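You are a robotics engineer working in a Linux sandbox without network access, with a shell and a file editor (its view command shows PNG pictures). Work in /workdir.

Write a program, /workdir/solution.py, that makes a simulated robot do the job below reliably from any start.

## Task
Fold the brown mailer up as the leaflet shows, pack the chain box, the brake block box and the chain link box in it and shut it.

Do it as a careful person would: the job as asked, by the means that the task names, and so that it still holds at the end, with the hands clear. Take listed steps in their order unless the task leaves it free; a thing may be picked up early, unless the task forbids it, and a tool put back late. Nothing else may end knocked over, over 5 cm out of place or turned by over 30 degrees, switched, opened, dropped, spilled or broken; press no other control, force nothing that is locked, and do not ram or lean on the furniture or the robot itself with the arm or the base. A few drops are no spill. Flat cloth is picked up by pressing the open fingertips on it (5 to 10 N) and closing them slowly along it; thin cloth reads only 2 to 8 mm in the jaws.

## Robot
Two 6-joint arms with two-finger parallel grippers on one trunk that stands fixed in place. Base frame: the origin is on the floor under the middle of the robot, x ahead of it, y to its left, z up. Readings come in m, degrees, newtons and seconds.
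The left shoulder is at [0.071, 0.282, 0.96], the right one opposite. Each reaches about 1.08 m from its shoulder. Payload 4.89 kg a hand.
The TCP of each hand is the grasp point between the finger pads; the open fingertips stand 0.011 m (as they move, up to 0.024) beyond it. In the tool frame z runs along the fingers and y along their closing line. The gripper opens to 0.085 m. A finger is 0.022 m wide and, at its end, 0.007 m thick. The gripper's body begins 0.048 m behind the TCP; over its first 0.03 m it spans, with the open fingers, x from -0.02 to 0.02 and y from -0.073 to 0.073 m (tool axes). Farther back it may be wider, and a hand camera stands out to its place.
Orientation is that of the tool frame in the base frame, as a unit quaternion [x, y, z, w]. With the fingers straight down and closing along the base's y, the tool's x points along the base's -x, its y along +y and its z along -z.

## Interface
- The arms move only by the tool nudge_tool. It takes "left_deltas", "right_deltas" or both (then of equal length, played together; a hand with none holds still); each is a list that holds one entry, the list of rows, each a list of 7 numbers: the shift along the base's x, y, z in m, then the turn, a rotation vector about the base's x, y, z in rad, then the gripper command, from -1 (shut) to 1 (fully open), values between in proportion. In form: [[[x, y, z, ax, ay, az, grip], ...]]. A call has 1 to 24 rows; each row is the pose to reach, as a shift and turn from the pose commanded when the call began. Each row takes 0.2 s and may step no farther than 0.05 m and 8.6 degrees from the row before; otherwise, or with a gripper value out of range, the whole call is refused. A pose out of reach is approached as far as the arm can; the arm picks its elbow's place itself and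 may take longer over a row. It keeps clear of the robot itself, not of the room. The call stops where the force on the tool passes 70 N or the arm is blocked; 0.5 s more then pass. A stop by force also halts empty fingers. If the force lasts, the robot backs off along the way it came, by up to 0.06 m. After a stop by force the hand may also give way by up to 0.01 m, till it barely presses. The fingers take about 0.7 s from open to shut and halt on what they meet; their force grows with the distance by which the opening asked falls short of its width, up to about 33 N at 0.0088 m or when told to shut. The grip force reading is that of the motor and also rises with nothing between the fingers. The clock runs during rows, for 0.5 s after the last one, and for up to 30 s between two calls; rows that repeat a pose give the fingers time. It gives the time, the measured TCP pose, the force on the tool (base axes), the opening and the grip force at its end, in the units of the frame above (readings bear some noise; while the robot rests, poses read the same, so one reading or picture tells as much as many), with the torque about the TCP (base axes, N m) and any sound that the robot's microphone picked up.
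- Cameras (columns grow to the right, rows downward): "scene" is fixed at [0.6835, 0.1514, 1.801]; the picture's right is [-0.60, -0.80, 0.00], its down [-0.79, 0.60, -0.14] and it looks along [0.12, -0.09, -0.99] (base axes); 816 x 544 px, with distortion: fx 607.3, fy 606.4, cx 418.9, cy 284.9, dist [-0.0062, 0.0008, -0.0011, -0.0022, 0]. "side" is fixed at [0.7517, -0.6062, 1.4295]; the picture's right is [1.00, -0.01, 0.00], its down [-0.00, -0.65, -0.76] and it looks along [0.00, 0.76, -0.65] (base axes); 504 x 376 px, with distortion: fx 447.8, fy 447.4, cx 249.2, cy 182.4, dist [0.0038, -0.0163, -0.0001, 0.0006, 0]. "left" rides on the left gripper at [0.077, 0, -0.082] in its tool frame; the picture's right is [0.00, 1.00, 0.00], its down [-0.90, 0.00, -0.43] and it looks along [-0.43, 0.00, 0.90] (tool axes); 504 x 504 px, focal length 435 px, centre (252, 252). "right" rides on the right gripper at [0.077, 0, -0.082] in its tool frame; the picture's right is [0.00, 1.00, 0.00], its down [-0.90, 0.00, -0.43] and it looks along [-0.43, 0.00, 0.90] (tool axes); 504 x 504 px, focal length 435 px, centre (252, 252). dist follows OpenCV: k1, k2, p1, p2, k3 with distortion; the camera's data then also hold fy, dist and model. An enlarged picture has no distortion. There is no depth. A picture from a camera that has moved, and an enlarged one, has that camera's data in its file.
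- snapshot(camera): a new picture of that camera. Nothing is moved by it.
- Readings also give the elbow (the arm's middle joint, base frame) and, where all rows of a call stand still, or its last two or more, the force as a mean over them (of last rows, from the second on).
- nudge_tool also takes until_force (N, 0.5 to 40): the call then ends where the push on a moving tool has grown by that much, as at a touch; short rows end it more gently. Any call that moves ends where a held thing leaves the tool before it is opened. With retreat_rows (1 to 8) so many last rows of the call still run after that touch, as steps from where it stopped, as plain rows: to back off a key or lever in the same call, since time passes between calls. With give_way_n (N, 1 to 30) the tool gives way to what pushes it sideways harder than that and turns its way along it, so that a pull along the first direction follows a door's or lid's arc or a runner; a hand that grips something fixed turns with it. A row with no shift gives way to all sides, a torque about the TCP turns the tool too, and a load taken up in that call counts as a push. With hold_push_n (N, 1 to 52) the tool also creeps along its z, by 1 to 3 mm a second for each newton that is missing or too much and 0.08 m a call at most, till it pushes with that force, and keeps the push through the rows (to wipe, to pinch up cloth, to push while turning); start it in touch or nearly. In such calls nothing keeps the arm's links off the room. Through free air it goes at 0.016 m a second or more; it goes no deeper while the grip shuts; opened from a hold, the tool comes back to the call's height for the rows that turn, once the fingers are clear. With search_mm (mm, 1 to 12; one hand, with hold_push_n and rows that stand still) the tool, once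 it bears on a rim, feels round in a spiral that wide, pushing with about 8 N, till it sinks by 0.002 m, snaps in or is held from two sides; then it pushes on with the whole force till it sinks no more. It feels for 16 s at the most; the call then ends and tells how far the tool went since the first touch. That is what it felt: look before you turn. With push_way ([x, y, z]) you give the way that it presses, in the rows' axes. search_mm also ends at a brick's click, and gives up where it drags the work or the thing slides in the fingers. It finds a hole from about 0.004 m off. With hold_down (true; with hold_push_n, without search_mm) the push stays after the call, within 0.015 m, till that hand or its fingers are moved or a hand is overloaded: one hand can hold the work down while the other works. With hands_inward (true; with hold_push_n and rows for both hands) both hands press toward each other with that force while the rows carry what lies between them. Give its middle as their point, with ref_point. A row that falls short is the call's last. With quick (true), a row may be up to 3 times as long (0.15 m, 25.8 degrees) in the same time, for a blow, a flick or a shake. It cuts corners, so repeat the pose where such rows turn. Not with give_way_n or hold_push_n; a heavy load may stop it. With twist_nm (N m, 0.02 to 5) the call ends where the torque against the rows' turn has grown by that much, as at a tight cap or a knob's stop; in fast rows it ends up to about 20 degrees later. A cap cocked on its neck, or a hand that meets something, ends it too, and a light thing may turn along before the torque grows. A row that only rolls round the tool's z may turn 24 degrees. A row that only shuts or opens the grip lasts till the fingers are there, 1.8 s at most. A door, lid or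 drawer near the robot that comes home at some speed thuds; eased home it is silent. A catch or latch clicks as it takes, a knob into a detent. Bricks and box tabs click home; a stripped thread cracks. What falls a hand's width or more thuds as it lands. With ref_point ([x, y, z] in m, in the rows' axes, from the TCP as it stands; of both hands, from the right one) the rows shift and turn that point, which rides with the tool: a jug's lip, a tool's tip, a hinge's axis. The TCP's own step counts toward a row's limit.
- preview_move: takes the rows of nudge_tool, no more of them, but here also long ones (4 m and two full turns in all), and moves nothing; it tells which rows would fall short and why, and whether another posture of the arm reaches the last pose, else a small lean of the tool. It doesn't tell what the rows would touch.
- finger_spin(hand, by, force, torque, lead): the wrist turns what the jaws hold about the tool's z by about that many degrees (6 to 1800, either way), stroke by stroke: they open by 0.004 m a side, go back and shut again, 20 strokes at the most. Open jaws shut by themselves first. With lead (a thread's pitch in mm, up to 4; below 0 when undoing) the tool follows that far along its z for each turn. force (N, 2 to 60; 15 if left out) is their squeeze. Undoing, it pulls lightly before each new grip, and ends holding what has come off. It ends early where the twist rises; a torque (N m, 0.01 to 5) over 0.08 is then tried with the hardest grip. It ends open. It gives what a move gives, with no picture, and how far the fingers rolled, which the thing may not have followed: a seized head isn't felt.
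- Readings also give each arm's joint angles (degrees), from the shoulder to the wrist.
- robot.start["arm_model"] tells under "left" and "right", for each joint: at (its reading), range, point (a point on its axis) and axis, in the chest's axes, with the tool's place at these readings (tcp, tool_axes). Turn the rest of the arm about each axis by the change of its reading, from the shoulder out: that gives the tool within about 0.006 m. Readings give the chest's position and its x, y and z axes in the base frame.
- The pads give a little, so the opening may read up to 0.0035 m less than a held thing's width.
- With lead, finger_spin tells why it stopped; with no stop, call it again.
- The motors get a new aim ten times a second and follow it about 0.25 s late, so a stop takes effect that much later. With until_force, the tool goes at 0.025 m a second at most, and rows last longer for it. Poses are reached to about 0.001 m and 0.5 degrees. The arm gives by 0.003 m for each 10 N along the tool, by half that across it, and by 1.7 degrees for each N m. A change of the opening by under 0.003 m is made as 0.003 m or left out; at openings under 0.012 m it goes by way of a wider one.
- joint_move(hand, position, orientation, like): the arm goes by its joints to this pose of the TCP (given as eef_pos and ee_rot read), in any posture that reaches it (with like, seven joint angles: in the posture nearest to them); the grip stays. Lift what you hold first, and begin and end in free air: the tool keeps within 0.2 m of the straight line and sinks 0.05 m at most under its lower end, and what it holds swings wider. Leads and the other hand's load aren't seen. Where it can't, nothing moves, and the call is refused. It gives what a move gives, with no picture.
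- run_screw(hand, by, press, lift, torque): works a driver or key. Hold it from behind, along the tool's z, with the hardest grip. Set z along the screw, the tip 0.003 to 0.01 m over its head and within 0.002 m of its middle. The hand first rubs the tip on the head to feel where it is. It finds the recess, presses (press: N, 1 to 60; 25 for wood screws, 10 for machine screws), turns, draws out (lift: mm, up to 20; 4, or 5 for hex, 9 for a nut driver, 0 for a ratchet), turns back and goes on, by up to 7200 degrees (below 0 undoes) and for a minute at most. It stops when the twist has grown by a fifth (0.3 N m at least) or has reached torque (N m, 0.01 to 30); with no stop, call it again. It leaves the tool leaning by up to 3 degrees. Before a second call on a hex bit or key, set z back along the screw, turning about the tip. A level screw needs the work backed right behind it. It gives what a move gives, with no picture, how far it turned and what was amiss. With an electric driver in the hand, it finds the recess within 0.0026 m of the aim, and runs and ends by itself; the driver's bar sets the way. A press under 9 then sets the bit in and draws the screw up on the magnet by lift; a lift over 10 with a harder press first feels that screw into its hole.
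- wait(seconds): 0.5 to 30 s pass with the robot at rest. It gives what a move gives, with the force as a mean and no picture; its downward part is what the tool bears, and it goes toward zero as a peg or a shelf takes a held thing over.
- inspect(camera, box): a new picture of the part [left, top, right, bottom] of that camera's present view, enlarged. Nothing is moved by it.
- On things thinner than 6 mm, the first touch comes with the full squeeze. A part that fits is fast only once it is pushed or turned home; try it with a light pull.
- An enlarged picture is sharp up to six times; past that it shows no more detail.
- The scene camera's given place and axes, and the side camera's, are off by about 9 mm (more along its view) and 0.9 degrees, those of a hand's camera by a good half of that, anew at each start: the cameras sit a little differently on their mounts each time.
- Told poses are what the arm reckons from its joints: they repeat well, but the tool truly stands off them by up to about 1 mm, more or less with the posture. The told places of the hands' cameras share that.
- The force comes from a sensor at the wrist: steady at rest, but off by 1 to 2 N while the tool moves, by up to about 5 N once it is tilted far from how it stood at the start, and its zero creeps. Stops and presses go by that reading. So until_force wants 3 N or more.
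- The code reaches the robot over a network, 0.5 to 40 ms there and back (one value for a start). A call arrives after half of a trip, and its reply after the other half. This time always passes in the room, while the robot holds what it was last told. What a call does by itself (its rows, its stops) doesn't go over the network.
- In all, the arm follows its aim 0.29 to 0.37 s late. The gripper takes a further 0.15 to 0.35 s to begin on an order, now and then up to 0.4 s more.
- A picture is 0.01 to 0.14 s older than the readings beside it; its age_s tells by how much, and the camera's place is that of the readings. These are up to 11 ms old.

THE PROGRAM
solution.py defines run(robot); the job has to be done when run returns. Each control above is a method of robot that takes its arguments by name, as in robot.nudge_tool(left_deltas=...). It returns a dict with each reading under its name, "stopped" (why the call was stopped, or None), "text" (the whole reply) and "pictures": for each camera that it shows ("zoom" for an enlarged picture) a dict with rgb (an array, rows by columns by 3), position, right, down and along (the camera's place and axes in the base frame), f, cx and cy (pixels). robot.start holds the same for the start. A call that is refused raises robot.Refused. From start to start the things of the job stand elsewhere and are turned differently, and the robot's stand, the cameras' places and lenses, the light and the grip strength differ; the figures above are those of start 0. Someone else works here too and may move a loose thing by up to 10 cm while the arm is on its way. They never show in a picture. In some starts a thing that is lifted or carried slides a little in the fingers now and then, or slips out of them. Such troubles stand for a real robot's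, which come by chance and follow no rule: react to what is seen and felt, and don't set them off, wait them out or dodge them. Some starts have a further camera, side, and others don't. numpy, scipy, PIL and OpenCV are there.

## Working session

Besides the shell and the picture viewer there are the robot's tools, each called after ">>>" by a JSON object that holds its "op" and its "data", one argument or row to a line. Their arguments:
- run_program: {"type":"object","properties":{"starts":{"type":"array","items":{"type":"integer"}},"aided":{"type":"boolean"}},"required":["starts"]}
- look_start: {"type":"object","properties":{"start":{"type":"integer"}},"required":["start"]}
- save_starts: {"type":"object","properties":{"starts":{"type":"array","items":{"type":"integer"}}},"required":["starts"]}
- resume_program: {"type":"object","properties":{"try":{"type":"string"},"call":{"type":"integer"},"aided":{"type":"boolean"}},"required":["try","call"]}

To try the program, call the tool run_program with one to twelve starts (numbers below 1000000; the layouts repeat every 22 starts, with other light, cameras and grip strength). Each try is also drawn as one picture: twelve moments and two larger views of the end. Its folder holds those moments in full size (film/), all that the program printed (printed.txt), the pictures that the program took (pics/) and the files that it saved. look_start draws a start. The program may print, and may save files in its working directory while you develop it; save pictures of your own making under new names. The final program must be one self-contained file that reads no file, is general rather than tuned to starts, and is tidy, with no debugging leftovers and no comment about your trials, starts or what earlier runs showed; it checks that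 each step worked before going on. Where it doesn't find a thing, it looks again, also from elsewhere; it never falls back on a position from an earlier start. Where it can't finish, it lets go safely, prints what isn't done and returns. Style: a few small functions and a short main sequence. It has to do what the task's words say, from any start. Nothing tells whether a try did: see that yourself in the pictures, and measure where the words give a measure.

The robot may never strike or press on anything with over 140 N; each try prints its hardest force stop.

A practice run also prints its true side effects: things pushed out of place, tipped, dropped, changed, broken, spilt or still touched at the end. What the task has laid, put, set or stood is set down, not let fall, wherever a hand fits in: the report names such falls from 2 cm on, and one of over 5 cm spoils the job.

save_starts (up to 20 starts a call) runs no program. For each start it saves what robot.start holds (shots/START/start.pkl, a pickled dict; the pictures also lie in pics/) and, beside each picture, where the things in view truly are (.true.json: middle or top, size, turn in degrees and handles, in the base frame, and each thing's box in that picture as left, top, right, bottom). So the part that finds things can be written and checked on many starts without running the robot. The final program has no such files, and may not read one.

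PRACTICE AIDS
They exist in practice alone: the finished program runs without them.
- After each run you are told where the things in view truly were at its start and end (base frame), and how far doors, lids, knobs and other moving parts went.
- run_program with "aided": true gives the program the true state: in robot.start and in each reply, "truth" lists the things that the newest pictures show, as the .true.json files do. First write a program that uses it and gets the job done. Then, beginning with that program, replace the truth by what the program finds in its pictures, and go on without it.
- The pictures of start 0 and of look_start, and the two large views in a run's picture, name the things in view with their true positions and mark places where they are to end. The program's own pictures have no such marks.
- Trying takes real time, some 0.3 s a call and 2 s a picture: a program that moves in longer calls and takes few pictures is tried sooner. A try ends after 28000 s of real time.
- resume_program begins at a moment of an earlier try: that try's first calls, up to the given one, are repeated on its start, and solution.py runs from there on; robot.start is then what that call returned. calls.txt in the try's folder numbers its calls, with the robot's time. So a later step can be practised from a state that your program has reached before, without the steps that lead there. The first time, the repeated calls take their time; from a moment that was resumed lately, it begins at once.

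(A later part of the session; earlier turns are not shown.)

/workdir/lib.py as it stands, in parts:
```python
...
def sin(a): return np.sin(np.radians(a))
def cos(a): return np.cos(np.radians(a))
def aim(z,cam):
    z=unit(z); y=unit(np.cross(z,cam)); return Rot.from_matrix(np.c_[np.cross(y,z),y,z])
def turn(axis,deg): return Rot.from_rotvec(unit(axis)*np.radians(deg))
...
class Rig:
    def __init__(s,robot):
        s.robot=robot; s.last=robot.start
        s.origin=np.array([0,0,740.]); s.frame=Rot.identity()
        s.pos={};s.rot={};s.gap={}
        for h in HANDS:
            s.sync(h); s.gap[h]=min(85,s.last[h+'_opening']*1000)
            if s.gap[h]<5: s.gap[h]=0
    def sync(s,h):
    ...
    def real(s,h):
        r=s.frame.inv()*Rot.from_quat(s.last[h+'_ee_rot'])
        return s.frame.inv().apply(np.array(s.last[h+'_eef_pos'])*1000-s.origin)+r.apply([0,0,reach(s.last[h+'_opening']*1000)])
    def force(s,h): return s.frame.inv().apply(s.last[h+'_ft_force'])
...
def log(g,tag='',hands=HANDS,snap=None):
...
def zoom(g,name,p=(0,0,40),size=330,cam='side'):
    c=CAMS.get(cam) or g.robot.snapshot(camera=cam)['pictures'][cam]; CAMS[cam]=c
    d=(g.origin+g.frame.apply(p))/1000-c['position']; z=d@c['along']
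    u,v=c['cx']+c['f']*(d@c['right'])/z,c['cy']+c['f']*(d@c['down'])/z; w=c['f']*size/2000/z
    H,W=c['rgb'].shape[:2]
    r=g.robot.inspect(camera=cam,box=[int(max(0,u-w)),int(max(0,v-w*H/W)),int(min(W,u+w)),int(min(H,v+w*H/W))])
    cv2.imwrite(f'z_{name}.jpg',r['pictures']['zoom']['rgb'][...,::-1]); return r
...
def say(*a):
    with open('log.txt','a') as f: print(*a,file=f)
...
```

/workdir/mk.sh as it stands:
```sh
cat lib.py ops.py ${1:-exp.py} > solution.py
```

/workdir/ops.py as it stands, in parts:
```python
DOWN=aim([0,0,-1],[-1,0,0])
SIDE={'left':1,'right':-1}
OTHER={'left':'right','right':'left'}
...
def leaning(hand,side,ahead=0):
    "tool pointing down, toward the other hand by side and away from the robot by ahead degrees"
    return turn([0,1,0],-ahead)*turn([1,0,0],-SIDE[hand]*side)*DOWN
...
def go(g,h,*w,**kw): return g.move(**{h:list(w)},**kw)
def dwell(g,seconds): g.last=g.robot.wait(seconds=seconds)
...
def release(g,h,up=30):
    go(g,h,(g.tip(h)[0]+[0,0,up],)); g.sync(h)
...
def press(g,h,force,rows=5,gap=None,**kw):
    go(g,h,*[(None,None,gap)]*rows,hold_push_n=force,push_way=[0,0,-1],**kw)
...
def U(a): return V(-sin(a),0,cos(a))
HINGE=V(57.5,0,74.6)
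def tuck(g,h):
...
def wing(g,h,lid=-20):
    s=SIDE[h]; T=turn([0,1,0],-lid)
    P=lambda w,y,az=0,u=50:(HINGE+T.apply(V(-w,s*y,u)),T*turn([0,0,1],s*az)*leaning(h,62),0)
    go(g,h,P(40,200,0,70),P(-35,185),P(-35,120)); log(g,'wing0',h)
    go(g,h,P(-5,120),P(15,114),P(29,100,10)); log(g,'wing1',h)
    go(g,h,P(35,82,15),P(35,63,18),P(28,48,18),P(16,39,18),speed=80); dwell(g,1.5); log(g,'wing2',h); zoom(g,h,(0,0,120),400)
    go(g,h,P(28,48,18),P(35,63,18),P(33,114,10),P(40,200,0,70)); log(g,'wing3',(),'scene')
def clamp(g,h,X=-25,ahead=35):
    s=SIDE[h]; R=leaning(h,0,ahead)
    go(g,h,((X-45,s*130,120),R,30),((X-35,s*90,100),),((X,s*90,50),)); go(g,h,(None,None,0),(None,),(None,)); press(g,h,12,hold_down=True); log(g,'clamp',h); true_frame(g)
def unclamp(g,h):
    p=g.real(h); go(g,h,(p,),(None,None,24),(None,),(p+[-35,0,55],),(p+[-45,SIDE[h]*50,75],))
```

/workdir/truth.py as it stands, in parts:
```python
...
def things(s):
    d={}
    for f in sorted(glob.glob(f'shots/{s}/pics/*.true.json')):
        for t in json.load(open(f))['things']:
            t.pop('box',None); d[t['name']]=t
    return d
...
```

>>> {"op": "resume_program", "data": {
  "try": "053_start12",
  "call": 139,
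  "aided": true
}}

```text
start 12: the program ran to its end; ended at 380 s after 34 calls; force stops 0; side effects: none; picture: runs/054_start12/film.png
truly, at the start (base frame, m): brown mailer middle [0.752, 0.211, 0.741], turned -90.0 degrees; chain box middle [0.687, -0.18, 0.758], turned 104.0 degrees; brown mailer inside top [0.756, 0.211, 0.743], turned -90.0 degrees; brake block box middle [0.772, -0.157, 0.758], turned 99.0 degrees; chain link box middle [0.857, -0.148, 0.757], turned 106.0 degrees; brown mailer left front ear middle [0.661, 0.326, 0.741], turned to -0.0 degrees (shut 90.0, open 0.0); brown mailer front wall middle [0.66, 0.211, 0.741], turned to 0.0 degrees (shut 90.0, open 0.0); brown mailer left outer wall middle [0.752, 0.341, 0.741], turned to -0.0 degrees (shut 90.0, open 0.0); brown mailer left wall top middle [0.752, 0.381, 0.741], turned to 0.0 degrees (shut 90.0, open 0.0); order board middle [0.773, -0.162, 0.744], turned 102.0 degrees; brown mailer left inner wall middle [0.752, 0.42, 0.741], turned to 0.0 degrees (shut 90.0, open 0.0); brown mailer right front ear middle [0.661, 0.096, 0.741], turned to -0.0 degrees (shut 90.0, open 0.0); brown mailer left back ear middle [0.844, 0.327, 0.741], turned to 0.0 degrees (shut 90.0, open 0.0); brown mailer back wall middle [0.846, 0.212, 0.741], turned to -0.0 degrees (shut 90.0, open 0.0); brown mailer right outer wall middle [0.753, 0.081, 0.741], turned to -0.0 degrees (shut 90.0, open 0.0); brown mailer right inner wall middle [0.753, 0.002, 0.741], turned to 0.0 degrees (shut 90.0, open 0.0)
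truly, at the end (base frame, m): brown mailer middle [0.719, 0.146, 0.741], turned -59.0 degrees; chain box middle [0.687, -0.18, 0.758], turned 104.0 degrees; brown mailer inside top [0.722, 0.148, 0.743], turned -59.0 degrees; brake block box middle [0.772, -0.157, 0.758], turned 99.0 degrees; chain link box middle [0.857, -0.148, 0.757], turned 106.0 degrees; brown mailer left outer wall middle [0.67, 0.226, 0.778], turned to 89.6 degrees (shut 90.0, open 0.0); brown mailer left wall top middle [0.672, 0.223, 0.814], turned to 93.5 degrees (shut 90.0, open 0.0); brown mailer left inner wall middle [0.674, 0.22, 0.778], turned to 86.0 degrees (shut 90.0, open 0.0); brown mailer left back ear middle [0.699, 0.239, 0.776], turned to 89.5 degrees (shut 90.0, open 0.0); brown mailer left front ear middle [0.645, 0.207, 0.777], turned to 89.5 degrees (shut 90.0, open 0.0); brown mailer left lid wing middle [0.71, 0.268, 0.869], turned to 1.3 degrees (shut 90.0, open 0.0); brown mailer right wall top middle [0.765, 0.069, 0.815], turned to 88.9 degrees (shut 90.0, open 0.0); brown mailer right front ear middle [0.739, 0.053, 0.777], turned to 89.5 degrees (shut 90.0, open 0.0); brown mailer right lid wing middle [0.824, 0.082, 0.869], turned to -1.4 degrees (shut 90.0, open 0.0); brown mailer right outer wall middle [0.767, 0.066, 0.778], turned to 89.6 degrees (shut 90.0, open 0.0); brown mailer right inner wall middle [0.763, 0.072, 0.779], turned to 90.5 degrees (shut 90.0, open 0.0)
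truly, parts that move: brown mailer left front ear turns from 90 (shut) to 0 (open) degrees: -0 at the start, -0 to 91.9 on the way, 89.5 at the end; brown mailer front wall turns from 90 (shut) to 0 (open) degrees: 0 at the start, 0 to 90.9 on the way, 90.1 at the end; brown mailer left outer wall turns from 90 (shut) to 0 (open) degrees: -0 at the start, -0 to 90.5 on the way, 89.6 at the end; brown mailer left wall top turns from 90 (shut) to 0 (open) degrees: 0 at the start, -0.2 to 95 on the way, 93.5 at the end; brown mailer left inner wall turns from 90 (shut) to 0 (open) degrees: 0 at the start, 0 to 141.6 on the way, 86 at the end; brown mailer right front ear turns from 90 (shut) to 0 (open) degrees: -0 at the start, -0 to 90.2 on the way, 89.5 at the end; brown mailer left back ear turns from 90 (shut) to 0 (open) degrees: 0 at the start, 0 to 90.2 on the way, 89.5 at the end; brown mailer back wall turns from 90 (shut) to 0 (open) degrees: -0 at the start, -0 to 91.2 on the way, 90.3 at the end
```

```bash
cd /workdir && ./L; ./M
```

```text
== /workdir/runs/054_start12
start@314 L(-6,88,48) F(-1,0,-2) o19.4 R(-6,-90,45) F(0,1,15) o9.7 M=0,0,2y-1t0 lbe=90 lfe=90 liw=86 llw=-1 low=90 lwt=95 rfe=90 riw=87 rlw=-2 row=90 rwt=93
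   resync right [-1.4 -1.5 -8.9]
pinch@324 M=0,-2,2y-1t0 bw=89 fw=89 riw=90 rlw=-1 rwt=90
tuck@326 M=17,-3,2y-1t0 bw=88 l=1 lwt=94 riw=91 tf=21
tuck@327 M=17,-3,2y-2t0 bw=87 l=-8 tf=54
tuck@329 L(95,30,179) F(2,-1,11) o4.7 bw=89 l=-26 tf=103
rel@338 M=16,-3,2y-1t0 bw=91 l=-13 rwt=89 tf=60
wing0@344 L(108,120,109) F(4,1,2) M=16,-2,2y-1t0
wing1@346 L(48,101,131) F(5,2,0) M=4,0,4y6t2 fw=90 l=5 llw=6
wing2@350 L(60,39,127) F(3,2,1) M=3,1,4y7t3 l=9 llw=12 tf=59
   >> ['stopped in row 7 (right hand): the held thing left the tool; the commanded pose is now the measured one']
wing3@353 M=14,-3,2y-1t0 l=1 llw=1 riw=92
clamp@365 L(-25,89,51) F(-3,-1,11) o34.9 M=17,-3,2y-3t0 fw=91
   resync right [ -0.1   0.4 -15. ]
wing0@372 R(108,-120,109) F(0,0,-2) M=30,-67,1y26t0 riw=90 rlw=-2
wing1@374 R(48,-101,132) F(0,0,-2)
wing2@378 R(59,-39,128) F(-1,1,-1) M=35,-59,7y29t6 bw=90 fw=90 l=0 rlw=-1 tf=57
wing3@380 M=39,-61,1y31t0
```

```bash
cd /workdir && sed -i "s/if s.gap\[h\]<5: s.gap\[h\]=0/if s.gap[h]<5 or s.last[h+'_grip_force']>12: s.gap[h]=0/" lib.py && sh mk.sh
```

```text
(no output)
```

>>> {"op": "resume_program", "data": {
  "try": "053_start12",
  "call": 139,
  "aided": true
}}

```text
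start 12: the program ran to its end; ended at 373 s after 33 calls; force stops 0; side effects: mailer front is still touched; mailer left side is still touched; mailer left inner is still touched; picture: runs/055_start12/film.png
truly, at the start (base frame, m): brown mailer middle [0.752, 0.211, 0.741], turned -90.0 degrees; chain box middle [0.687, -0.18, 0.758], turned 104.0 degrees; brown mailer inside top [0.756, 0.211, 0.743], turned -90.0 degrees; brake block box middle [0.772, -0.157, 0.758], turned 99.0 degrees; chain link box middle [0.857, -0.148, 0.757], turned 106.0 degrees; brown mailer left front ear middle [0.661, 0.326, 0.741], turned to -0.0 degrees (shut 90.0, open 0.0); brown mailer front wall middle [0.66, 0.211, 0.741], turned to 0.0 degrees (shut 90.0, open 0.0); brown mailer left outer wall middle [0.752, 0.341, 0.741], turned to -0.0 degrees (shut 90.0, open 0.0); brown mailer left wall top middle [0.752, 0.381, 0.741], turned to 0.0 degrees (shut 90.0, open 0.0); order board middle [0.773, -0.162, 0.744], turned 102.0 degrees; brown mailer left inner wall middle [0.752, 0.42, 0.741], turned to 0.0 degrees (shut 90.0, open 0.0); brown mailer right front ear middle [0.661, 0.096, 0.741], turned to -0.0 degrees (shut 90.0, open 0.0); brown mailer left back ear middle [0.844, 0.327, 0.741], turned to 0.0 degrees (shut 90.0, open 0.0); brown mailer back wall middle [0.846, 0.212, 0.741], turned to -0.0 degrees (shut 90.0, open 0.0); brown mailer right outer wall middle [0.753, 0.081, 0.741], turned to -0.0 degrees (shut 90.0, open 0.0); brown mailer right inner wall middle [0.753, 0.002, 0.741], turned to 0.0 degrees (shut 90.0, open 0.0)
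truly, at the end (base frame, m): brown mailer middle [0.671, 0.213, 0.741], turned -90.0 degrees; chain box middle [0.687, -0.18, 0.758], turned 104.0 degrees; brown mailer inside top [0.675, 0.213, 0.743], turned -90.0 degrees; brake block box middle [0.772, -0.157, 0.758], turned 99.0 degrees; chain link box middle [0.857, -0.148, 0.757], turned 106.0 degrees; brown mailer left front ear middle [0.639, 0.303, 0.778], turned to 89.7 degrees (shut 90.0, open 0.0); brown mailer left wall top middle [0.671, 0.302, 0.814], turned to 93.2 degrees (shut 90.0, open 0.0); brown mailer left outer wall middle [0.672, 0.306, 0.778], turned to 90.2 degrees (shut 90.0, open 0.0); brown mailer left inner wall middle [0.671, 0.299, 0.778], turned to 87.2 degrees (shut 90.0, open 0.0); brown mailer left back ear middle [0.703, 0.302, 0.777], turned to 89.7 degrees (shut 90.0, open 0.0); brown mailer front wall middle [0.613, 0.213, 0.778], turned to 87.7 degrees (shut 90.0, open 0.0); brown mailer left lid wing middle [0.718, 0.293, 0.874], turned to 93.3 degrees (shut 90.0, open 0.0); brown mailer back wall middle [0.728, 0.212, 0.778], turned to 89.2 degrees (shut 90.0, open 0.0); brown mailer right lid wing middle [0.717, 0.131, 0.874], turned to 91.6 degrees (shut 90.0, open 0.0); brown mailer lid middle [0.743, 0.212, 0.867], turned to -15.2 degrees (shut 90.0, open 0.0); brown mailer right wall top middle [0.67, 0.122, 0.814], turned to 91.9 degrees (shut 90.0, open 0.0)
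truly, parts that move: brown mailer left front ear turns from 90 (shut) to 0 (open) degrees: -0 at the start, -0 to 90 on the way, 89.7 at the end; brown mailer front wall turns from 90 (shut) to 0 (open) degrees: 0 at the start, 0 to 89.4 on the way, 87.7 at the end; brown mailer left outer wall turns from 90 (shut) to 0 (open) degrees: -0 at the start, -0 to 90.3 on the way, 90.2 at the end; brown mailer left wall top turns from 90 (shut) to 0 (open) degrees: 0 at the start, 0 to 94.8 on the way, 93.2 at the end; brown mailer left inner wall turns from 90 (shut) to 0 (open) degrees: 0 at the start, 0 to 87.2 on the way, 87.2 at the end; brown mailer right front ear turns from 90 (shut) to 0 (open) degrees: -0 at the start, -0 to 90 on the way, 89.5 at the end; brown mailer left back ear turns from 90 (shut) to 0 (open) degrees: 0 at the start, 0 to 90 on the way, 89.7 at the end; brown mailer back wall turns from 90 (shut) to 0 (open) degrees: -0 at the start, -0 to 91 on the way, 89.2 at the end
```

```bash
cd /workdir && ./L; ./M
```

```text
== /workdir/runs/055_start12
start@314 L(-6,88,48) F(-1,0,-2) o19.4 R(-6,-90,45) F(0,1,15) o9.7 M=0,0,2y-1t0 fw=89 lfe=90 liw=86 llw=-1 low=90 lwt=95 rfe=90 riw=87 rlw=-2 row=90 rwt=93
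pinch@324 bw=89 rlw=-1 tf=1
   resync left [-1.3  0.5  1.8]
tuck@325 M=1,0,2y-1t0 bw=87 l=-5 tf=28
tuck@326 M=1,0,1y-1t0 bw=85 l=-15 lwt=94 tf=62
tuck@328 L(96,30,173) F(0,2,4) o2.9 bw=87 l=-33 tf=108
   resync left [ 1.1 -0.1 -2.1]
rel@338 M=1,0,2y-1t0 bw=90 l=-17 tf=63
wing0@343 L(107,120,110) F(3,1,1) lbe=90
wing1@344 L(47,101,131) F(5,3,0) M=0,0,5y-1t2 bw=91 llw=48
wing2@349 L(59,39,127) F(0,1,0) M=1,-1,2y-2t0 l=-21 llw=169
wing3@351 bw=89 l=-17 llw=94
clamp@359 L(-24,90,52) F(-5,2,13) o10.1 M=2,-1,1y-2t0 fw=88 liw=87 lwt=93
   resync right [-2.1 -1.3 -3.1]
wing0@365 R(107,-120,110) F(-1,1,-2) M=2,1,2y-1t0 llw=93 rwt=92
wing1@366 R(48,-102,131) F(2,-2,-3) M=1,1,4y-1t1 riw=88 rlw=47
wing2@370 R(60,-40,127) F(-2,-1,-1) M=4,2,2y0t0 l=-19 rlw=165
wing3@373 M=3,2,1y0t0 l=-15 rlw=92
```

View /workdir/tmp/m.jpg

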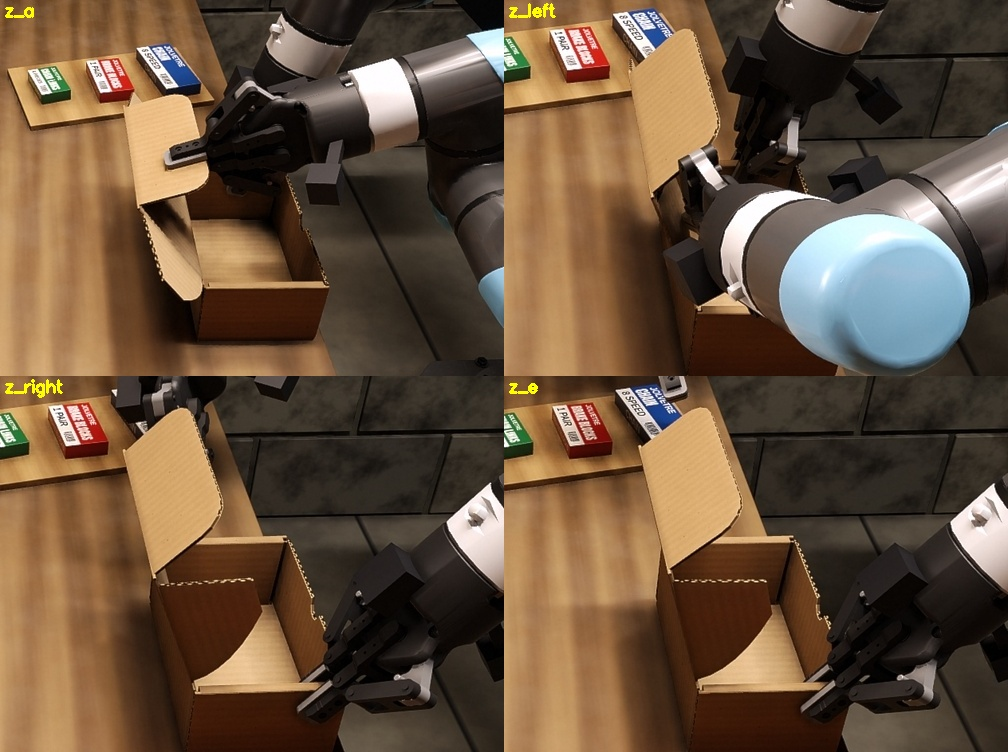

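```bash
cd /workdir
cat truth.py; python3 - <<'E'
import sys; sys.path.insert(0,'/workdir')
from truth import *
import numpy as np
for s in range(22):
    T=things(s); o=f'{s:2d}'
    m=T['brown mailer']; o+=f" M({m['centre'][0]:.2f},{m['centre'][1]:.2f},{m['yaw']+90:4.0f})"
    for n in ('order board','chain box','brake block box','chain link box'):
        t=T.get(n)
        if t: c=t['centre']; o+=f" |{c[0]:.2f},{c[1]:5.2f},{t['yaw']:4.0f} r{np.hypot(c[0]-.06,c[1]+.42):.2f}"
    print(o)
print(T['chain box'],T['order board'],T['brown mailer inside'])
print({(n,tuple(things(s)[n]['size'])) for s in range(40) for n in ('chain box','brake block box','chain link box','order board','brown mailer') if n in things(s)})
E
```

```text
import json,glob,pickle
def things(s):
    d={}
    for f in sorted(glob.glob(f'shots/{s}/pics/*.true.json')):
        for t in json.load(open(f))['things']:
            t.pop('box',None); d[t['name']]=t
    return d
def start(s): return pickle.load(open(f'shots/{s}/start.pkl','rb'))
 0 M(0.78,0.23,  16) |0.82,-0.14, 103 r0.81 |0.74,-0.16, 105 r0.73 |0.82,-0.13, 100 r0.81 |0.91,-0.12, 107 r0.90
 1 M(0.77,0.31, -12) |0.84,-0.08, -88 r0.85 |0.93,-0.07, -86 r0.94 |0.84,-0.08, -91 r0.85 |0.76,-0.08, -84 r0.78
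 2 M(0.76,0.29,  17) |0.79,-0.17,  81 r0.77 |0.70,-0.15,  83 r0.69 |0.79,-0.16,  78 r0.77 |0.87,-0.18,  85 r0.84
 3 M(0.76,0.27, -16) |0.73,-0.15,-161 r0.73 |0.76,-0.23,-159 r0.73 |0.73,-0.15,-164 r0.72 |0.71,-0.07,-157 r0.74
 4 M(0.71,0.22,  -4) |0.81,-0.12, -85 r0.81 |0.90,-0.11, -83 r0.90 |0.81,-0.12, -88 r0.81 |0.73,-0.12, -81 r0.73
 5 M(0.76,0.32,   6) |0.77,-0.09,  -4 r0.78 |0.77, 0.00,  -2 r0.83 |0.77,-0.09,  -7 r0.79 |0.76,-0.17,   0 r0.74
 6 M(0.76,0.23,  15) |0.79,-0.15, -95 r0.78 |0.88,-0.16, -93 r0.86 |0.79,-0.16, -98 r0.78 |0.71,-0.14, -91 r0.71
 7 M(0.77,0.29,  12) |0.80,-0.19, -34 r0.77 |0.84,-0.12, -32 r0.84 |0.80,-0.20, -37 r0.77 |0.75,-0.26, -30 r0.70
 8 M(0.77,0.24,  62) |0.82,-0.18, 114 r0.79 |0.90,-0.14, 109 r0.88 |0.98,-0.12, 116 r0.97
 9 M(0.76,0.16,   3) |0.84,-0.22, -71 r0.81 |0.93,-0.19, -69 r0.90 |0.85,-0.23, -74 r0.81 |0.76,-0.25, -67 r0.72
10 M(0.78,0.22,  17) |0.72,-0.19, 161 r0.70 |0.69,-0.27, 163 r0.65 |0.72,-0.19, 158 r0.70 |0.75,-0.11, 165 r0.76
11 M(0.72,0.22,  23) |0.80,-0.15, -79 r0.79 |0.89,-0.13, -77 r0.88 |0.80,-0.15, -82 r0.79 |0.72,-0.16, -75 r0.71
12 M(0.75,0.21,   0) |0.77,-0.16, 102 r0.76 |0.69,-0.18, 104 r0.67 |0.77,-0.16,  99 r0.76 |0.86,-0.15, 106 r0.84
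13 M(0.76,0.34,  -9) |0.78,-0.07,  73 r0.80 |0.69,-0.04,  75 r0.74 |0.78,-0.06,  70 r0.80 |0.86,-0.10,  77 r0.86
14 M(0.77,0.22,   1) |0.79,-0.27, 173 r0.74 |0.80,-0.18, 168 r0.77 |0.82,-0.10, 175 r0.82
15 M(0.76,0.11,   9) |0.81,-0.25, -78 r0.77 |0.90,-0.24, -76 r0.86 |0.81,-0.26, -81 r0.77 |0.73,-0.27, -74 r0.69
16 M(0.79,0.21,  11) |0.77,-0.19,  12 r0.75 |0.75,-0.11,  14 r0.76 |0.78,-0.19,   9 r0.75 |0.78,-0.28,  16 r0.74
17 M(0.75,0.27,  -7) |0.79,-0.10,  89 r0.80 |0.70,-0.10,  91 r0.72 |0.79,-0.09,  86 r0.80 |0.88,-0.10,  93 r0.88
18 M(0.74,0.22, -10) |0.92,-0.10,   2 r0.91 |0.91,-0.01,   4 r0.94 |0.92,-0.10,  -1 r0.92 |0.92,-0.19,   6 r0.89
19 M(0.72,0.28,  15) |0.79,-0.08, 100 r0.80 |0.87,-0.06,  95 r0.89 |0.96,-0.06, 102 r0.97
20 M(0.76,0.23, -20) |0.84,-0.11,-100 r0.84 |0.93,-0.12, -98 r0.92 |0.84,-0.11,-103 r0.84 |0.76,-0.09, -96 r0.78
21 M(0.73,0.26,  11) |0.70,-0.13,  55 r0.70 |0.78,-0.18,  50 r0.75 |0.84,-0.24,  57 r0.80Traceback (most recent call last):
  File "<stdin>", line 11, in <module>
KeyError: 'order board'
```

```bash
cd /workdir && python3 - <<'E'
import sys; sys.path.insert(0,'/workdir')
from truth import *
T=things(12)
print(T['chain box'],T['order board'],T['brown mailer inside'])
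print({(n,tuple(things(s)[n]['size'])) for s in range(40) for n in ('chain box','brake block box','chain link box','order board','brown mailer') if n in things(s)})
print([(s,things(s)['chain box']['centre'][2],'order board' in things(s)) for s in (8,30,14,36,19,21)])
E
./M shots/8/pics/000_scene.png shots/14/pics/000_scene.png shots/19/pics/000_scene.png shots/21/pics/000_scene.png shots/5/pics/000_scene.png shots/18/pics/000_scene.png
```

```text
{'name': 'chain box', 'centre': [0.687, -0.18, 0.758], 'size': [0.115, 0.052, 0.018], 'yaw': 104.0, 'tilt': 0, 'foot_top_z': [0.749, 0.767]} {'name': 'order board', 'centre': [0.773, -0.162, 0.744], 'size': [0.15, 0.26, 0.009], 'yaw': 102.0, 'tilt': 0, 'foot_top_z': [0.74, 0.749]} {'name': 'brown mailer inside', 'top': [0.756, 0.211, 0.743], 'size': [0.142, 0.086], 'yaw': -90.0}
{('brake block box', (0.085, 0.048, 0.018)), ('brown mailer', (0.186, 0.113, 0.003)), ('chain box', (0.115, 0.052, 0.018)), ('chain link box', (0.066, 0.042, 0.017)), ('order board', (0.15, 0.26, 0.009))}
[(8, 0.758, False), (30, 0.758, False), (14, 0.758, False), (36, 0.758, True), (19, 0.758, False), (21, 0.758, False)]
```

View /workdir/tmp/m.jpg

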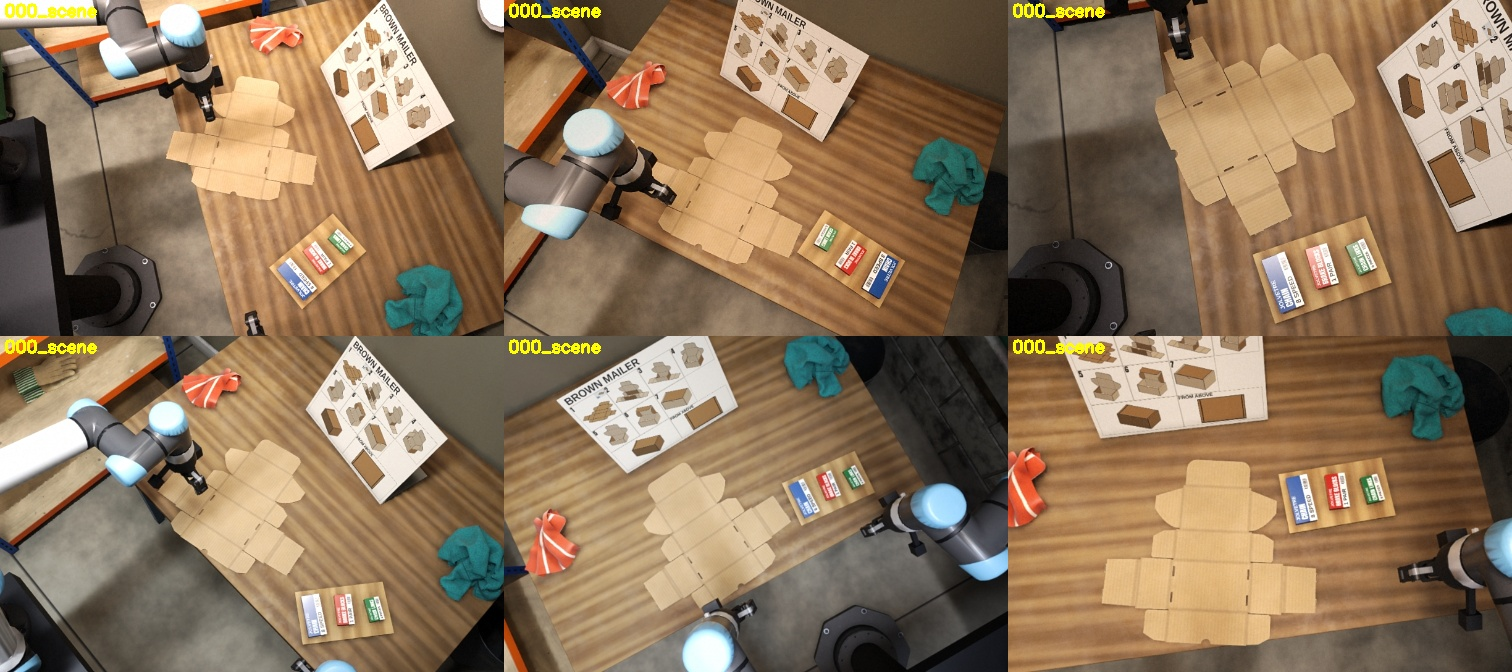

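```bash
cd /workdir && awk '$2>334 && $2<344' runs/055_start12/calls.txt | tr '\n' ';'; cat >> ops.py <<'E'
GOODS={'chain box':(115,52,18),'brake block box':(85,48,18),'chain link box':(66,42,17)}
def where(g,name):
    t={t['name']:t for t in g.robot.snapshot(camera='scene')['truth']}.get(name)
    if t: return g.frame.inv().apply(np.array(t['centre'])*1000-g.origin),t['yaw']-g.frame.as_rotvec(degrees=True)[2],t['tilt']
def pack(g,name,to,yaw,low=5):
    h='right'; L,W,H=GOODS[name]; c,a,_=where(g,name); a=(a+90)%180-90
    R=turn([0,0,1],a)*DOWN; p=c+[0,0,low-H/2]
    go(g,h,(p+[0,0,90],R,W+22),(p+[0,0,25],)); go(g,h,(p,),speed=60); dwell(g,.5); f=g.force(h)
    go(g,h,(None,None,W-4),(None,),(None,)); go(g,h,(p+[0,0,90],)); dwell(g,.5); log(g,f'lift {g.force(h)-f} {g.last["right_grip_force"]}',h)
    R=turn([0,0,1],yaw)*DOWN
    go(g,h,((-12,-170,110),R),((-8,to[1],110),),((*to[:2],to[2]+low+30),))
    go(g,h,((*to[:2],to[2]+low-2),),until_force=3,speed=15); log(g,'down')
    zoom(g,name[:8],(0,0,60),300)
    go(g,h,(g.real(h),None,W+8),(None,),(None,)); log(g,'open',h)
    go(g,h,((-8,to[1],110),),((-12,-170,110),)); say(where(g,name))
E
cat > exp.py <<'E'
def main(g):
    press(g,'right',15,3,hold_down=True)
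    clamp(g,'left'); unclamp(g,'right')
    pack(g,'chain box',(0,0,3),90,8)
    pack(g,'brake block box',(0,0,21),0)
    pack(g,'chain link box',(0,0,39),0)
E
sh mk.sh
```

```text
148 334.2 s wait;149 334.2 s snapshot;150 334.2 s inspect;151 335.8 s nudge_tool;152 337.5 s nudge_tool;153 337.5 s snapshot;154 343.0 s nudge_tool;
```

>>> {"op": "resume_program", "data": {
  "try": "055_start12",
  "call": 152,
  "aided": true
}}

```text
start 12: the program ran to its end; ended at 421 s after 48 calls; force stops 0; side effects: mailer left side is still touched; mailer left inner is still touched; mailer front is still touched; picture: runs/056_start12/film.png
truly, at the start (base frame, m): brown mailer middle [0.752, 0.211, 0.741], turned -90.0 degrees; chain box middle [0.687, -0.18, 0.758], turned 104.0 degrees; brown mailer inside top [0.756, 0.211, 0.743], turned -90.0 degrees; brake block box middle [0.772, -0.157, 0.758], turned 99.0 degrees; chain link box middle [0.857, -0.148, 0.757], turned 106.0 degrees; brown mailer left front ear middle [0.661, 0.326, 0.741], turned to -0.0 degrees (shut 90.0, open 0.0); brown mailer front wall middle [0.66, 0.211, 0.741], turned to 0.0 degrees (shut 90.0, open 0.0); brown mailer left outer wall middle [0.752, 0.341, 0.741], turned to -0.0 degrees (shut 90.0, open 0.0); brown mailer left wall top middle [0.752, 0.381, 0.741], turned to 0.0 degrees (shut 90.0, open 0.0); order board middle [0.773, -0.162, 0.744], turned 102.0 degrees; brown mailer left inner wall middle [0.752, 0.42, 0.741], turned to 0.0 degrees (shut 90.0, open 0.0); brown mailer right front ear middle [0.661, 0.096, 0.741], turned to -0.0 degrees (shut 90.0, open 0.0); brown mailer left back ear middle [0.844, 0.327, 0.741], turned to 0.0 degrees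 (shut 90.0, open 0.0); brown mailer back wall middle [0.846, 0.212, 0.741], turned to -0.0 degrees (shut 90.0, open 0.0); brown mailer right outer wall middle [0.753, 0.081, 0.741], turned to -0.0 degrees (shut 90.0, open 0.0); brown mailer right inner wall middle [0.753, 0.002, 0.741], turned to 0.0 degrees (shut 90.0, open 0.0)
truly, at the end (base frame, m): brown mailer middle [0.667, 0.212, 0.742], turned -91.0 degrees; chain box middle [0.669, 0.212, 0.752], turned -91.0 degrees; brown mailer inside top [0.671, 0.212, 0.743], turned -91.0 degrees; brake block box middle [0.666, 0.211, 0.77], turned 179.0 degrees; chain link box middle [0.667, 0.212, 0.788], turned 179.0 degrees; brown mailer left front ear middle [0.637, 0.302, 0.777], turned to 89.6 degrees (shut 90.0, open 0.0); brown mailer left wall top middle [0.669, 0.301, 0.814], turned to 92.8 degrees (shut 90.0, open 0.0); brown mailer left outer wall middle [0.669, 0.305, 0.778], turned to 90.0 degrees (shut 90.0, open 0.0); brown mailer left inner wall middle [0.669, 0.298, 0.778], turned to 87.5 degrees (shut 90.0, open 0.0); brown mailer left back ear middle [0.7, 0.301, 0.777], turned to 89.6 degrees (shut 90.0, open 0.0); brown mailer front wall middle [0.61, 0.213, 0.778], turned to 89.8 degrees (shut 90.0, open 0.0); brown mailer right wall top middle [0.665, 0.122, 0.815], turned to 91.9 degrees (shut 90.0, open 0.0); brown mailer right lid wing middle [0.74, 0.101, 0.866], turned to -1.4 degrees (shut 90.0, open 0.0); brown mailer right outer wall middle [0.665, 0.118, 0.778], turned to 89.6 degrees (shut 90.0, open 0.0); brown mailer right front ear middle [0.634, 0.122, 0.777], turned to 89.5 degrees (shut 90.0, open 0.0); brown mailer right inner wall middle [0.665, 0.125, 0.778], turned to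 87.6 degrees (shut 90.0, open 0.0)
truly, parts that move: brown mailer left front ear turns from 90 (shut) to 0 (open) degrees: -0 at the start, -0 to 89.8 on the way, 89.6 at the end; brown mailer front wall turns from 90 (shut) to 0 (open) degrees: 0 at the start, 0 to 89.8 on the way, 89.8 at the end; brown mailer left outer wall turns from 90 (shut) to 0 (open) degrees: -0 at the start, -0 to 90.2 on the way, 90 at the end; brown mailer left wall top turns from 90 (shut) to 0 (open) degrees: 0 at the start, 0 to 94.8 on the way, 92.8 at the end; brown mailer left inner wall turns from 90 (shut) to 0 (open) degrees: 0 at the start, 0 to 87.5 on the way, 87.5 at the end; brown mailer right front ear turns from 90 (shut) to 0 (open) degrees: -0 at the start, -0 to 89.5 on the way, 89.5 at the end; brown mailer left back ear turns from 90 (shut) to 0 (open) degrees: 0 at the start, 0 to 89.7 on the way, 89.6 at the end; brown mailer back wall turns from 90 (shut) to 0 (open) degrees: -0 at the start, -0 to 90.2 on the way, 89.3 at the end
```

```bash
cd /workdir && ./L; ./M
```

```text
== /workdir/runs/056_start12
start@338 R(-6,-90,44) F(-1,0,15) o9.7 M=0,0,1y-1t0 bw=90 fw=89 l=-17 liw=86 llw=-1 rfe=90 riw=87 rlw=-1 row=90 rwt=93 tf=63
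clamp@348 L(-25,89,50) F(-2,1,13) o9.7 lfe=90 liw=87 low=90 lwt=94
   resync right [-2.4 -2.  -1.5]
lift [ 0.3 -0.5 -3.5] 9.1@362 R(27,-391,108) F(0,-1,-3) o51.5 M=0,0,2y-1t0 fw=90 lwt=93 riw=88
down@371 L(-25,90,50) F(-3,0,13) o9.7 R(1,0,27) F(0,0,-2) o51.5 bw=88 rwt=92
open@372 R(0,0,29) F(-1,-1,3) o59.0 M=0,0,1y-1t0 bw=86 fw=89 lbe=90
(array([ 2.,  0., 12.]), np.float64(-90.0), 0)
lift [-0.5 -0.3 -0.8] 19.5@388 R(111,-367,105) F(0,0,0) o47.9 M=0,0,2y-1t0 bw=89 fw=90
down@395 L(-24,90,50) F(-2,1,12) o9.7 R(0,-1,26) F(-1,0,2) o47.9
open@397 R(0,-1,26) F(0,0,0) o56.5
(array([-1., -1., 30.]), np.float64(180.0), 0)
lift [-0.2 -0.1 -1.1] 7.9@410 R(196,-357,105) F(0,0,0) o41.8 l=-18 liw=88
down@417 L(-24,90,49) F(-2,1,12) o9.7 R(0,0,44) F(-1,0,0) o41.8
open@419 R(0,0,44) F(0,0,1) o50.0
(array([ 0.,  0., 48.]), np.float64(180.0), 0)
```

View /workdir/tmp/m.jpg

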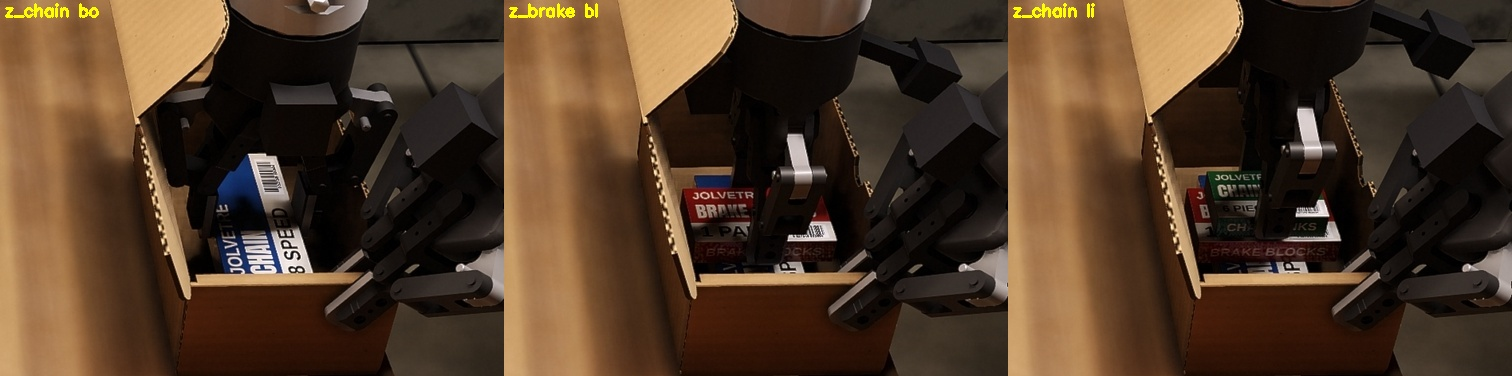

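```bash
cd /workdir && tail -2 runs/056_start12/calls.txt
cat >> ops.py <<'E'
def shut(g,h):
    s=SIDE[h]; o=OTHER[h]
    def P(lid,flap,off=0,d=48):
        a=lid+flap; n=U(a-90); lean=np.interp(a,[46,90,175],[0,10,55]); R=aim(-U(lean),[0,s,0])
        return (HINGE+108.4*U(lid)+d*U(a)+n*(1.5+off+5*abs(sin(a-90-lean)))+[0,s*15,0],R,0)
    go(g,h,((20,s*150,270),),P(-17,63,35),P(-17,63,4)); log(g,'over',h,'scene')
    for q in ((-18,72),(-16,85),(-8,100),(10,112)):
        go(g,h,P(*q),speed=50); log(g,f'{q}',h,'scene')
    unclamp(g,o); zoom(g,'a',(0,0,100),400)
    for q in ((20,114),(30,114),(40,114),(50,114),(60,114)):
        go(g,h,P(*q),speed=50); log(g,f'{q}',h,'scene')
    zoom(g,'b',(0,0,100),400)
    Q=lambda a,off=0:(HINGE+88*U(a)+U(a-90)*(3+off+11*cos(a))+[0,-s*30,0],leaning(o,30),0)
    go(g,o,((20,-s*150,170),leaning(o,30),0),Q(55,25),Q(62)); log(g,'on',o)
    go(g,h,P(60,114,60)); log(g,'off',o,'scene')
    for a in (70,80,86,90):
        go(g,o,Q(a),speed=40); log(g,f'{a}',o,'scene')
    press(g,o,10); log(g,'press',o,'scene'); release(g,o,60); log(g,'rel',o,'scene'); dwell(g,10); log(g,'rel',o,'scene')
    zoom(g,'c',(0,0,100),400)
E
cat > exp.py <<'E'
def main(g):
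    press(g,'left',12,3,hold_down=True)
    wing(g,'right'); clamp(g,'right'); unclamp(g,'left'); wing(g,'left'); shut(g,'left')
E
sh mk.sh
```

```text
199 421.1 s nudge_tool
200 421.1 s snapshot
```

>>> {"op": "resume_program", "data": {
  "try": "056_start12",
  "call": 199,
  "aided": true
}}

```text
start 12: the program ran to its end; ended at 499 s after 62 calls; force stops 0; side effects: mailer lid is still touched; picture: runs/057_start12/film.png
truly, at the start (base frame, m): brown mailer middle [0.752, 0.211, 0.741], turned -90.0 degrees; chain box middle [0.687, -0.18, 0.758], turned 104.0 degrees; brown mailer inside top [0.756, 0.211, 0.743], turned -90.0 degrees; brake block box middle [0.772, -0.157, 0.758], turned 99.0 degrees; chain link box middle [0.857, -0.148, 0.757], turned 106.0 degrees; brown mailer left front ear middle [0.661, 0.326, 0.741], turned to -0.0 degrees (shut 90.0, open 0.0); brown mailer front wall middle [0.66, 0.211, 0.741], turned to 0.0 degrees (shut 90.0, open 0.0); brown mailer left outer wall middle [0.752, 0.341, 0.741], turned to -0.0 degrees (shut 90.0, open 0.0); brown mailer left wall top middle [0.752, 0.381, 0.741], turned to 0.0 degrees (shut 90.0, open 0.0); order board middle [0.773, -0.162, 0.744], turned 102.0 degrees; brown mailer left inner wall middle [0.752, 0.42, 0.741], turned to 0.0 degrees (shut 90.0, open 0.0); brown mailer right front ear middle [0.661, 0.096, 0.741], turned to -0.0 degrees (shut 90.0, open 0.0); brown mailer left back ear middle [0.844, 0.327, 0.741], turned to 0.0 degrees (shut 90.0, open 0.0); brown mailer back wall middle [0.846, 0.212, 0.741], turned to -0.0 degrees (shut 90.0, open 0.0); brown mailer right outer wall middle [0.753, 0.081, 0.741], turned to -0.0 degrees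 (shut 90.0, open 0.0); brown mailer right inner wall middle [0.753, 0.002, 0.741], turned to 0.0 degrees (shut 90.0, open 0.0)
truly, at the end (base frame, m): brown mailer middle [0.68, 0.215, 0.741], turned -93.0 degrees; chain box middle [0.679, 0.215, 0.752], turned -93.0 degrees; brake block box middle [0.677, 0.214, 0.77], turned 177.0 degrees; chain link box middle [0.677, 0.215, 0.787], turned 177.0 degrees; brown mailer tuck flap middle [0.613, 0.218, 0.865], turned to 50.6 degrees (shut 90.0, open 0.0); brown mailer lid middle [0.69, 0.214, 0.845], turned to 56.6 degrees (shut 90.0, open 0.0); brown mailer right lid wing middle [0.688, 0.105, 0.849], turned to -10.6 degrees (shut 90.0, open 0.0); brown mailer front wall middle [0.623, 0.218, 0.778], turned to 89.5 degrees (shut 90.0, open 0.0); brown mailer right wall top middle [0.675, 0.125, 0.814], turned to 92.4 degrees (shut 90.0, open 0.0); brown mailer right front ear middle [0.643, 0.126, 0.777], turned to 89.5 degrees (shut 90.0, open 0.0); brown mailer right inner wall middle [0.675, 0.129, 0.778], turned to 87.0 degrees (shut 90.0, open 0.0); brown mailer right outer wall middle [0.675, 0.121, 0.778], turned to 89.6 degrees (shut 90.0, open 0.0); brown mailer right back ear middle [0.706, 0.123, 0.777], turned to 89.5 degrees (shut 90.0, open 0.0); brown mailer left wall top middle [0.685, 0.305, 0.814], turned to 92.6 degrees (shut 90.0, open 0.0); brown mailer back wall middle [0.736, 0.212, 0.778], turned to 90.1 degrees (shut 90.0, open 0.0); brown mailer left lid wing middle [0.699, 0.323, 0.848], turned to -10.5 degrees (shut 90.0, open 0.0)
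truly, parts that move: brown mailer left front ear turns from 90 (shut) to 0 (open) degrees: -0 at the start, -0 to -0 on the way, -0 at the end; brown mailer front wall turns from 90 (shut) to 0 (open) degrees: 0 at the start, 0 to 89.8 on the way, 89.5 at the end; brown mailer left outer wall turns from 90 (shut) to 0 (open) degrees: -0 at the start, -0 to 90.2 on the way, 89.6 at the end; brown mailer left wall top turns from 90 (shut) to 0 (open) degrees: 0 at the start, 0 to 93.7 on the way, 92.6 at the end; brown mailer left inner wall turns from 90 (shut) to 0 (open) degrees: 0 at the start, 0 to 87.8 on the way, 87.8 at the end; brown mailer right front ear turns from 90 (shut) to 0 (open) degrees: -0 at the start, -0 to 89.7 on the way, 89.5 at the end; brown mailer left back ear turns from 90 (shut) to 0 (open) degrees: 0 at the start, 0 to 0 on the way, 0 at the end; brown mailer back wall turns from 90 (shut) to 0 (open) degrees: -0 at the start, -0 to 91.1 on the way, 90.1 at the end
```

```bash
cd /workdir && ./L; ./M
```

```text
== /workdir/runs/057_start12
start@422 L(-24,90,49) F(0,2,12) o9.7 R(-12,-170,109) F(0,0,0) o50.0 M=0,0,2y-1t0 bw=89 fw=90 llw=-1 low=90 lwt=93 rbe=90 rfe=90 riw=88 rlw=-1 row=90 rwt=92
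wing0@427 R(107,-119,110) F(-1,-1,-2) l=-18
wing1@429 R(48,-101,132) F(1,-1,-1) M=0,-1,2y-1t0 bw=91 l=14 rlw=9
wing2@433 R(60,-39,128) F(1,-1,0) M=-1,-1,2y-1t0 l=19 rlw=20 tf=58
wing3@435 M=-1,-1,2y-2t0 l=3 liw=88 rlw=8
clamp@443 R(-24,-90,50) F(0,-1,12) o9.7 riw=89
   resync left [-2.6  0.3  0.2]
wing0@450 L(107,120,110) F(3,0,1) M=-1,1,1y-1t0 fw=89 lwt=92
wing1@451 L(48,100,131) F(5,1,0) M=-2,1,1y-1t0 l=14 llw=7
wing2@455 L(60,40,127) F(3,2,1) M=-2,2,1y0t0 l=17 llw=19
wing3@457 M=-3,3,1y1t0 l=4 llw=7
over@462 M=-3,3,1y0t0
(-18, 72)@464
(-16, 85)@465 L(44,16,199) F(-1,0,-1)
(-8, 100)@466 L(24,15,185) F(-1,-1,3) l=9 tf=79
(10, 112)@468 L(-5,14,164) F(-8,-5,12) bw=86 l=34 tf=101
(20, 114)@472 L(-16,15,147) F(-3,0,1) M=14,4,1y-3t0 bw=89 l=46 llw=4 rlw=3 rwt=91 tf=80
(30, 114)@473 L(-28,15,133) F(-3,2,1) l=54 llw=-1 riw=88 rlw=-2 rwt=92 tf=79
(40, 114)@474 L(-37,15,117) F(-3,0,0) l=61 llw=-6 lwt=94 riw=87 rlw=-6 rwt=93 tf=78
(50, 114)@475 L(-43,15,100) F(-3,1,-1) bw=90 l=69 llw=-12 rlw=-12
(60, 114)@476 L(-46,15,82) F(-4,1,0) l=77 llw=-18 rlw=-18 tf=79
on@480 R(-18,-30,122) F(-1,0,0) tf=80
off@481 R(-18,-30,123) F(0,0,1) l=66 llw=-11 rlw=-11 tf=63
70@482 R(-24,-30,111) F(0,1,2) l=73 llw=-15 rlw=-15
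80@483 R(-30,-30,95) F(0,1,2) l=81 llw=-21 rlw=-21
86@484 R(-31,-30,86) F(1,-1,5) l=86 llw=-24 rlw=-24 tf=51
90@486 R(-31,-30,82) F(0,0,12) l=87 rlw=-25 tf=38
press@487 R(-31,-30,82) F(-2,0,11)
rel@488 R(-33,-30,138) F(-2,0,-1) fw=90 l=57 llw=-10 lwt=93 rlw=-11 rwt=92 tf=51
rel@499 R(-32,-30,138) F(-1,-1,-1)
```

View /workdir/tmp/m.jpg

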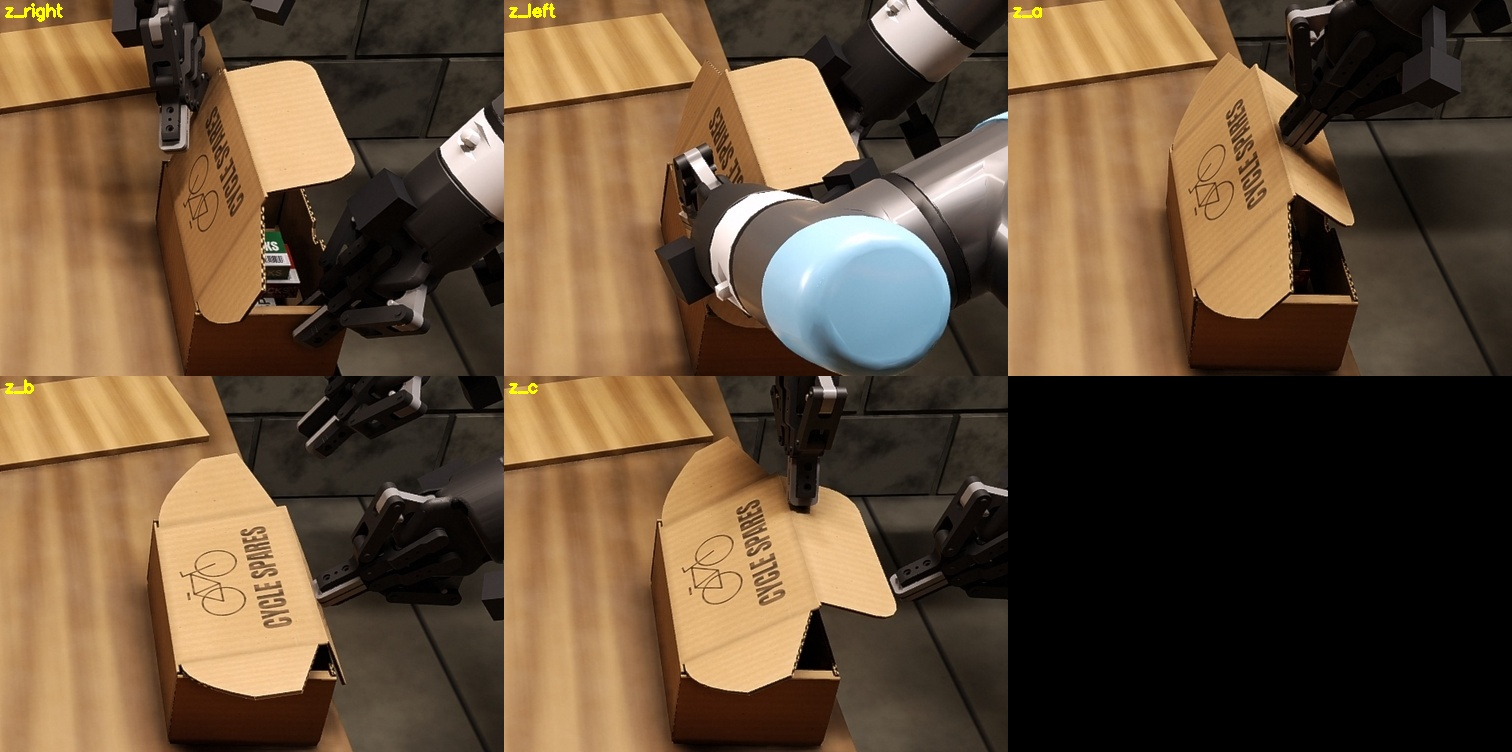

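```bash
cd /workdir && python3 - <<'E'
s=open('ops.py').read()
s=s.replace("az=0,u=50:","az=0,u=40:").replace("P(-35,185),P(-35,120))","P(-35,185),P(-35,129))").replace("go(g,h,P(-5,120),P(15,114),P(29,100,10))","go(g,h,P(-10,129),P(5,126)); log(g,'wing.5',h,'scene'); go(g,h,P(19,118),P(31,103,10))")
open('ops.py','w').write(s)
E
sh mk.sh
```

```text
(no output)
```

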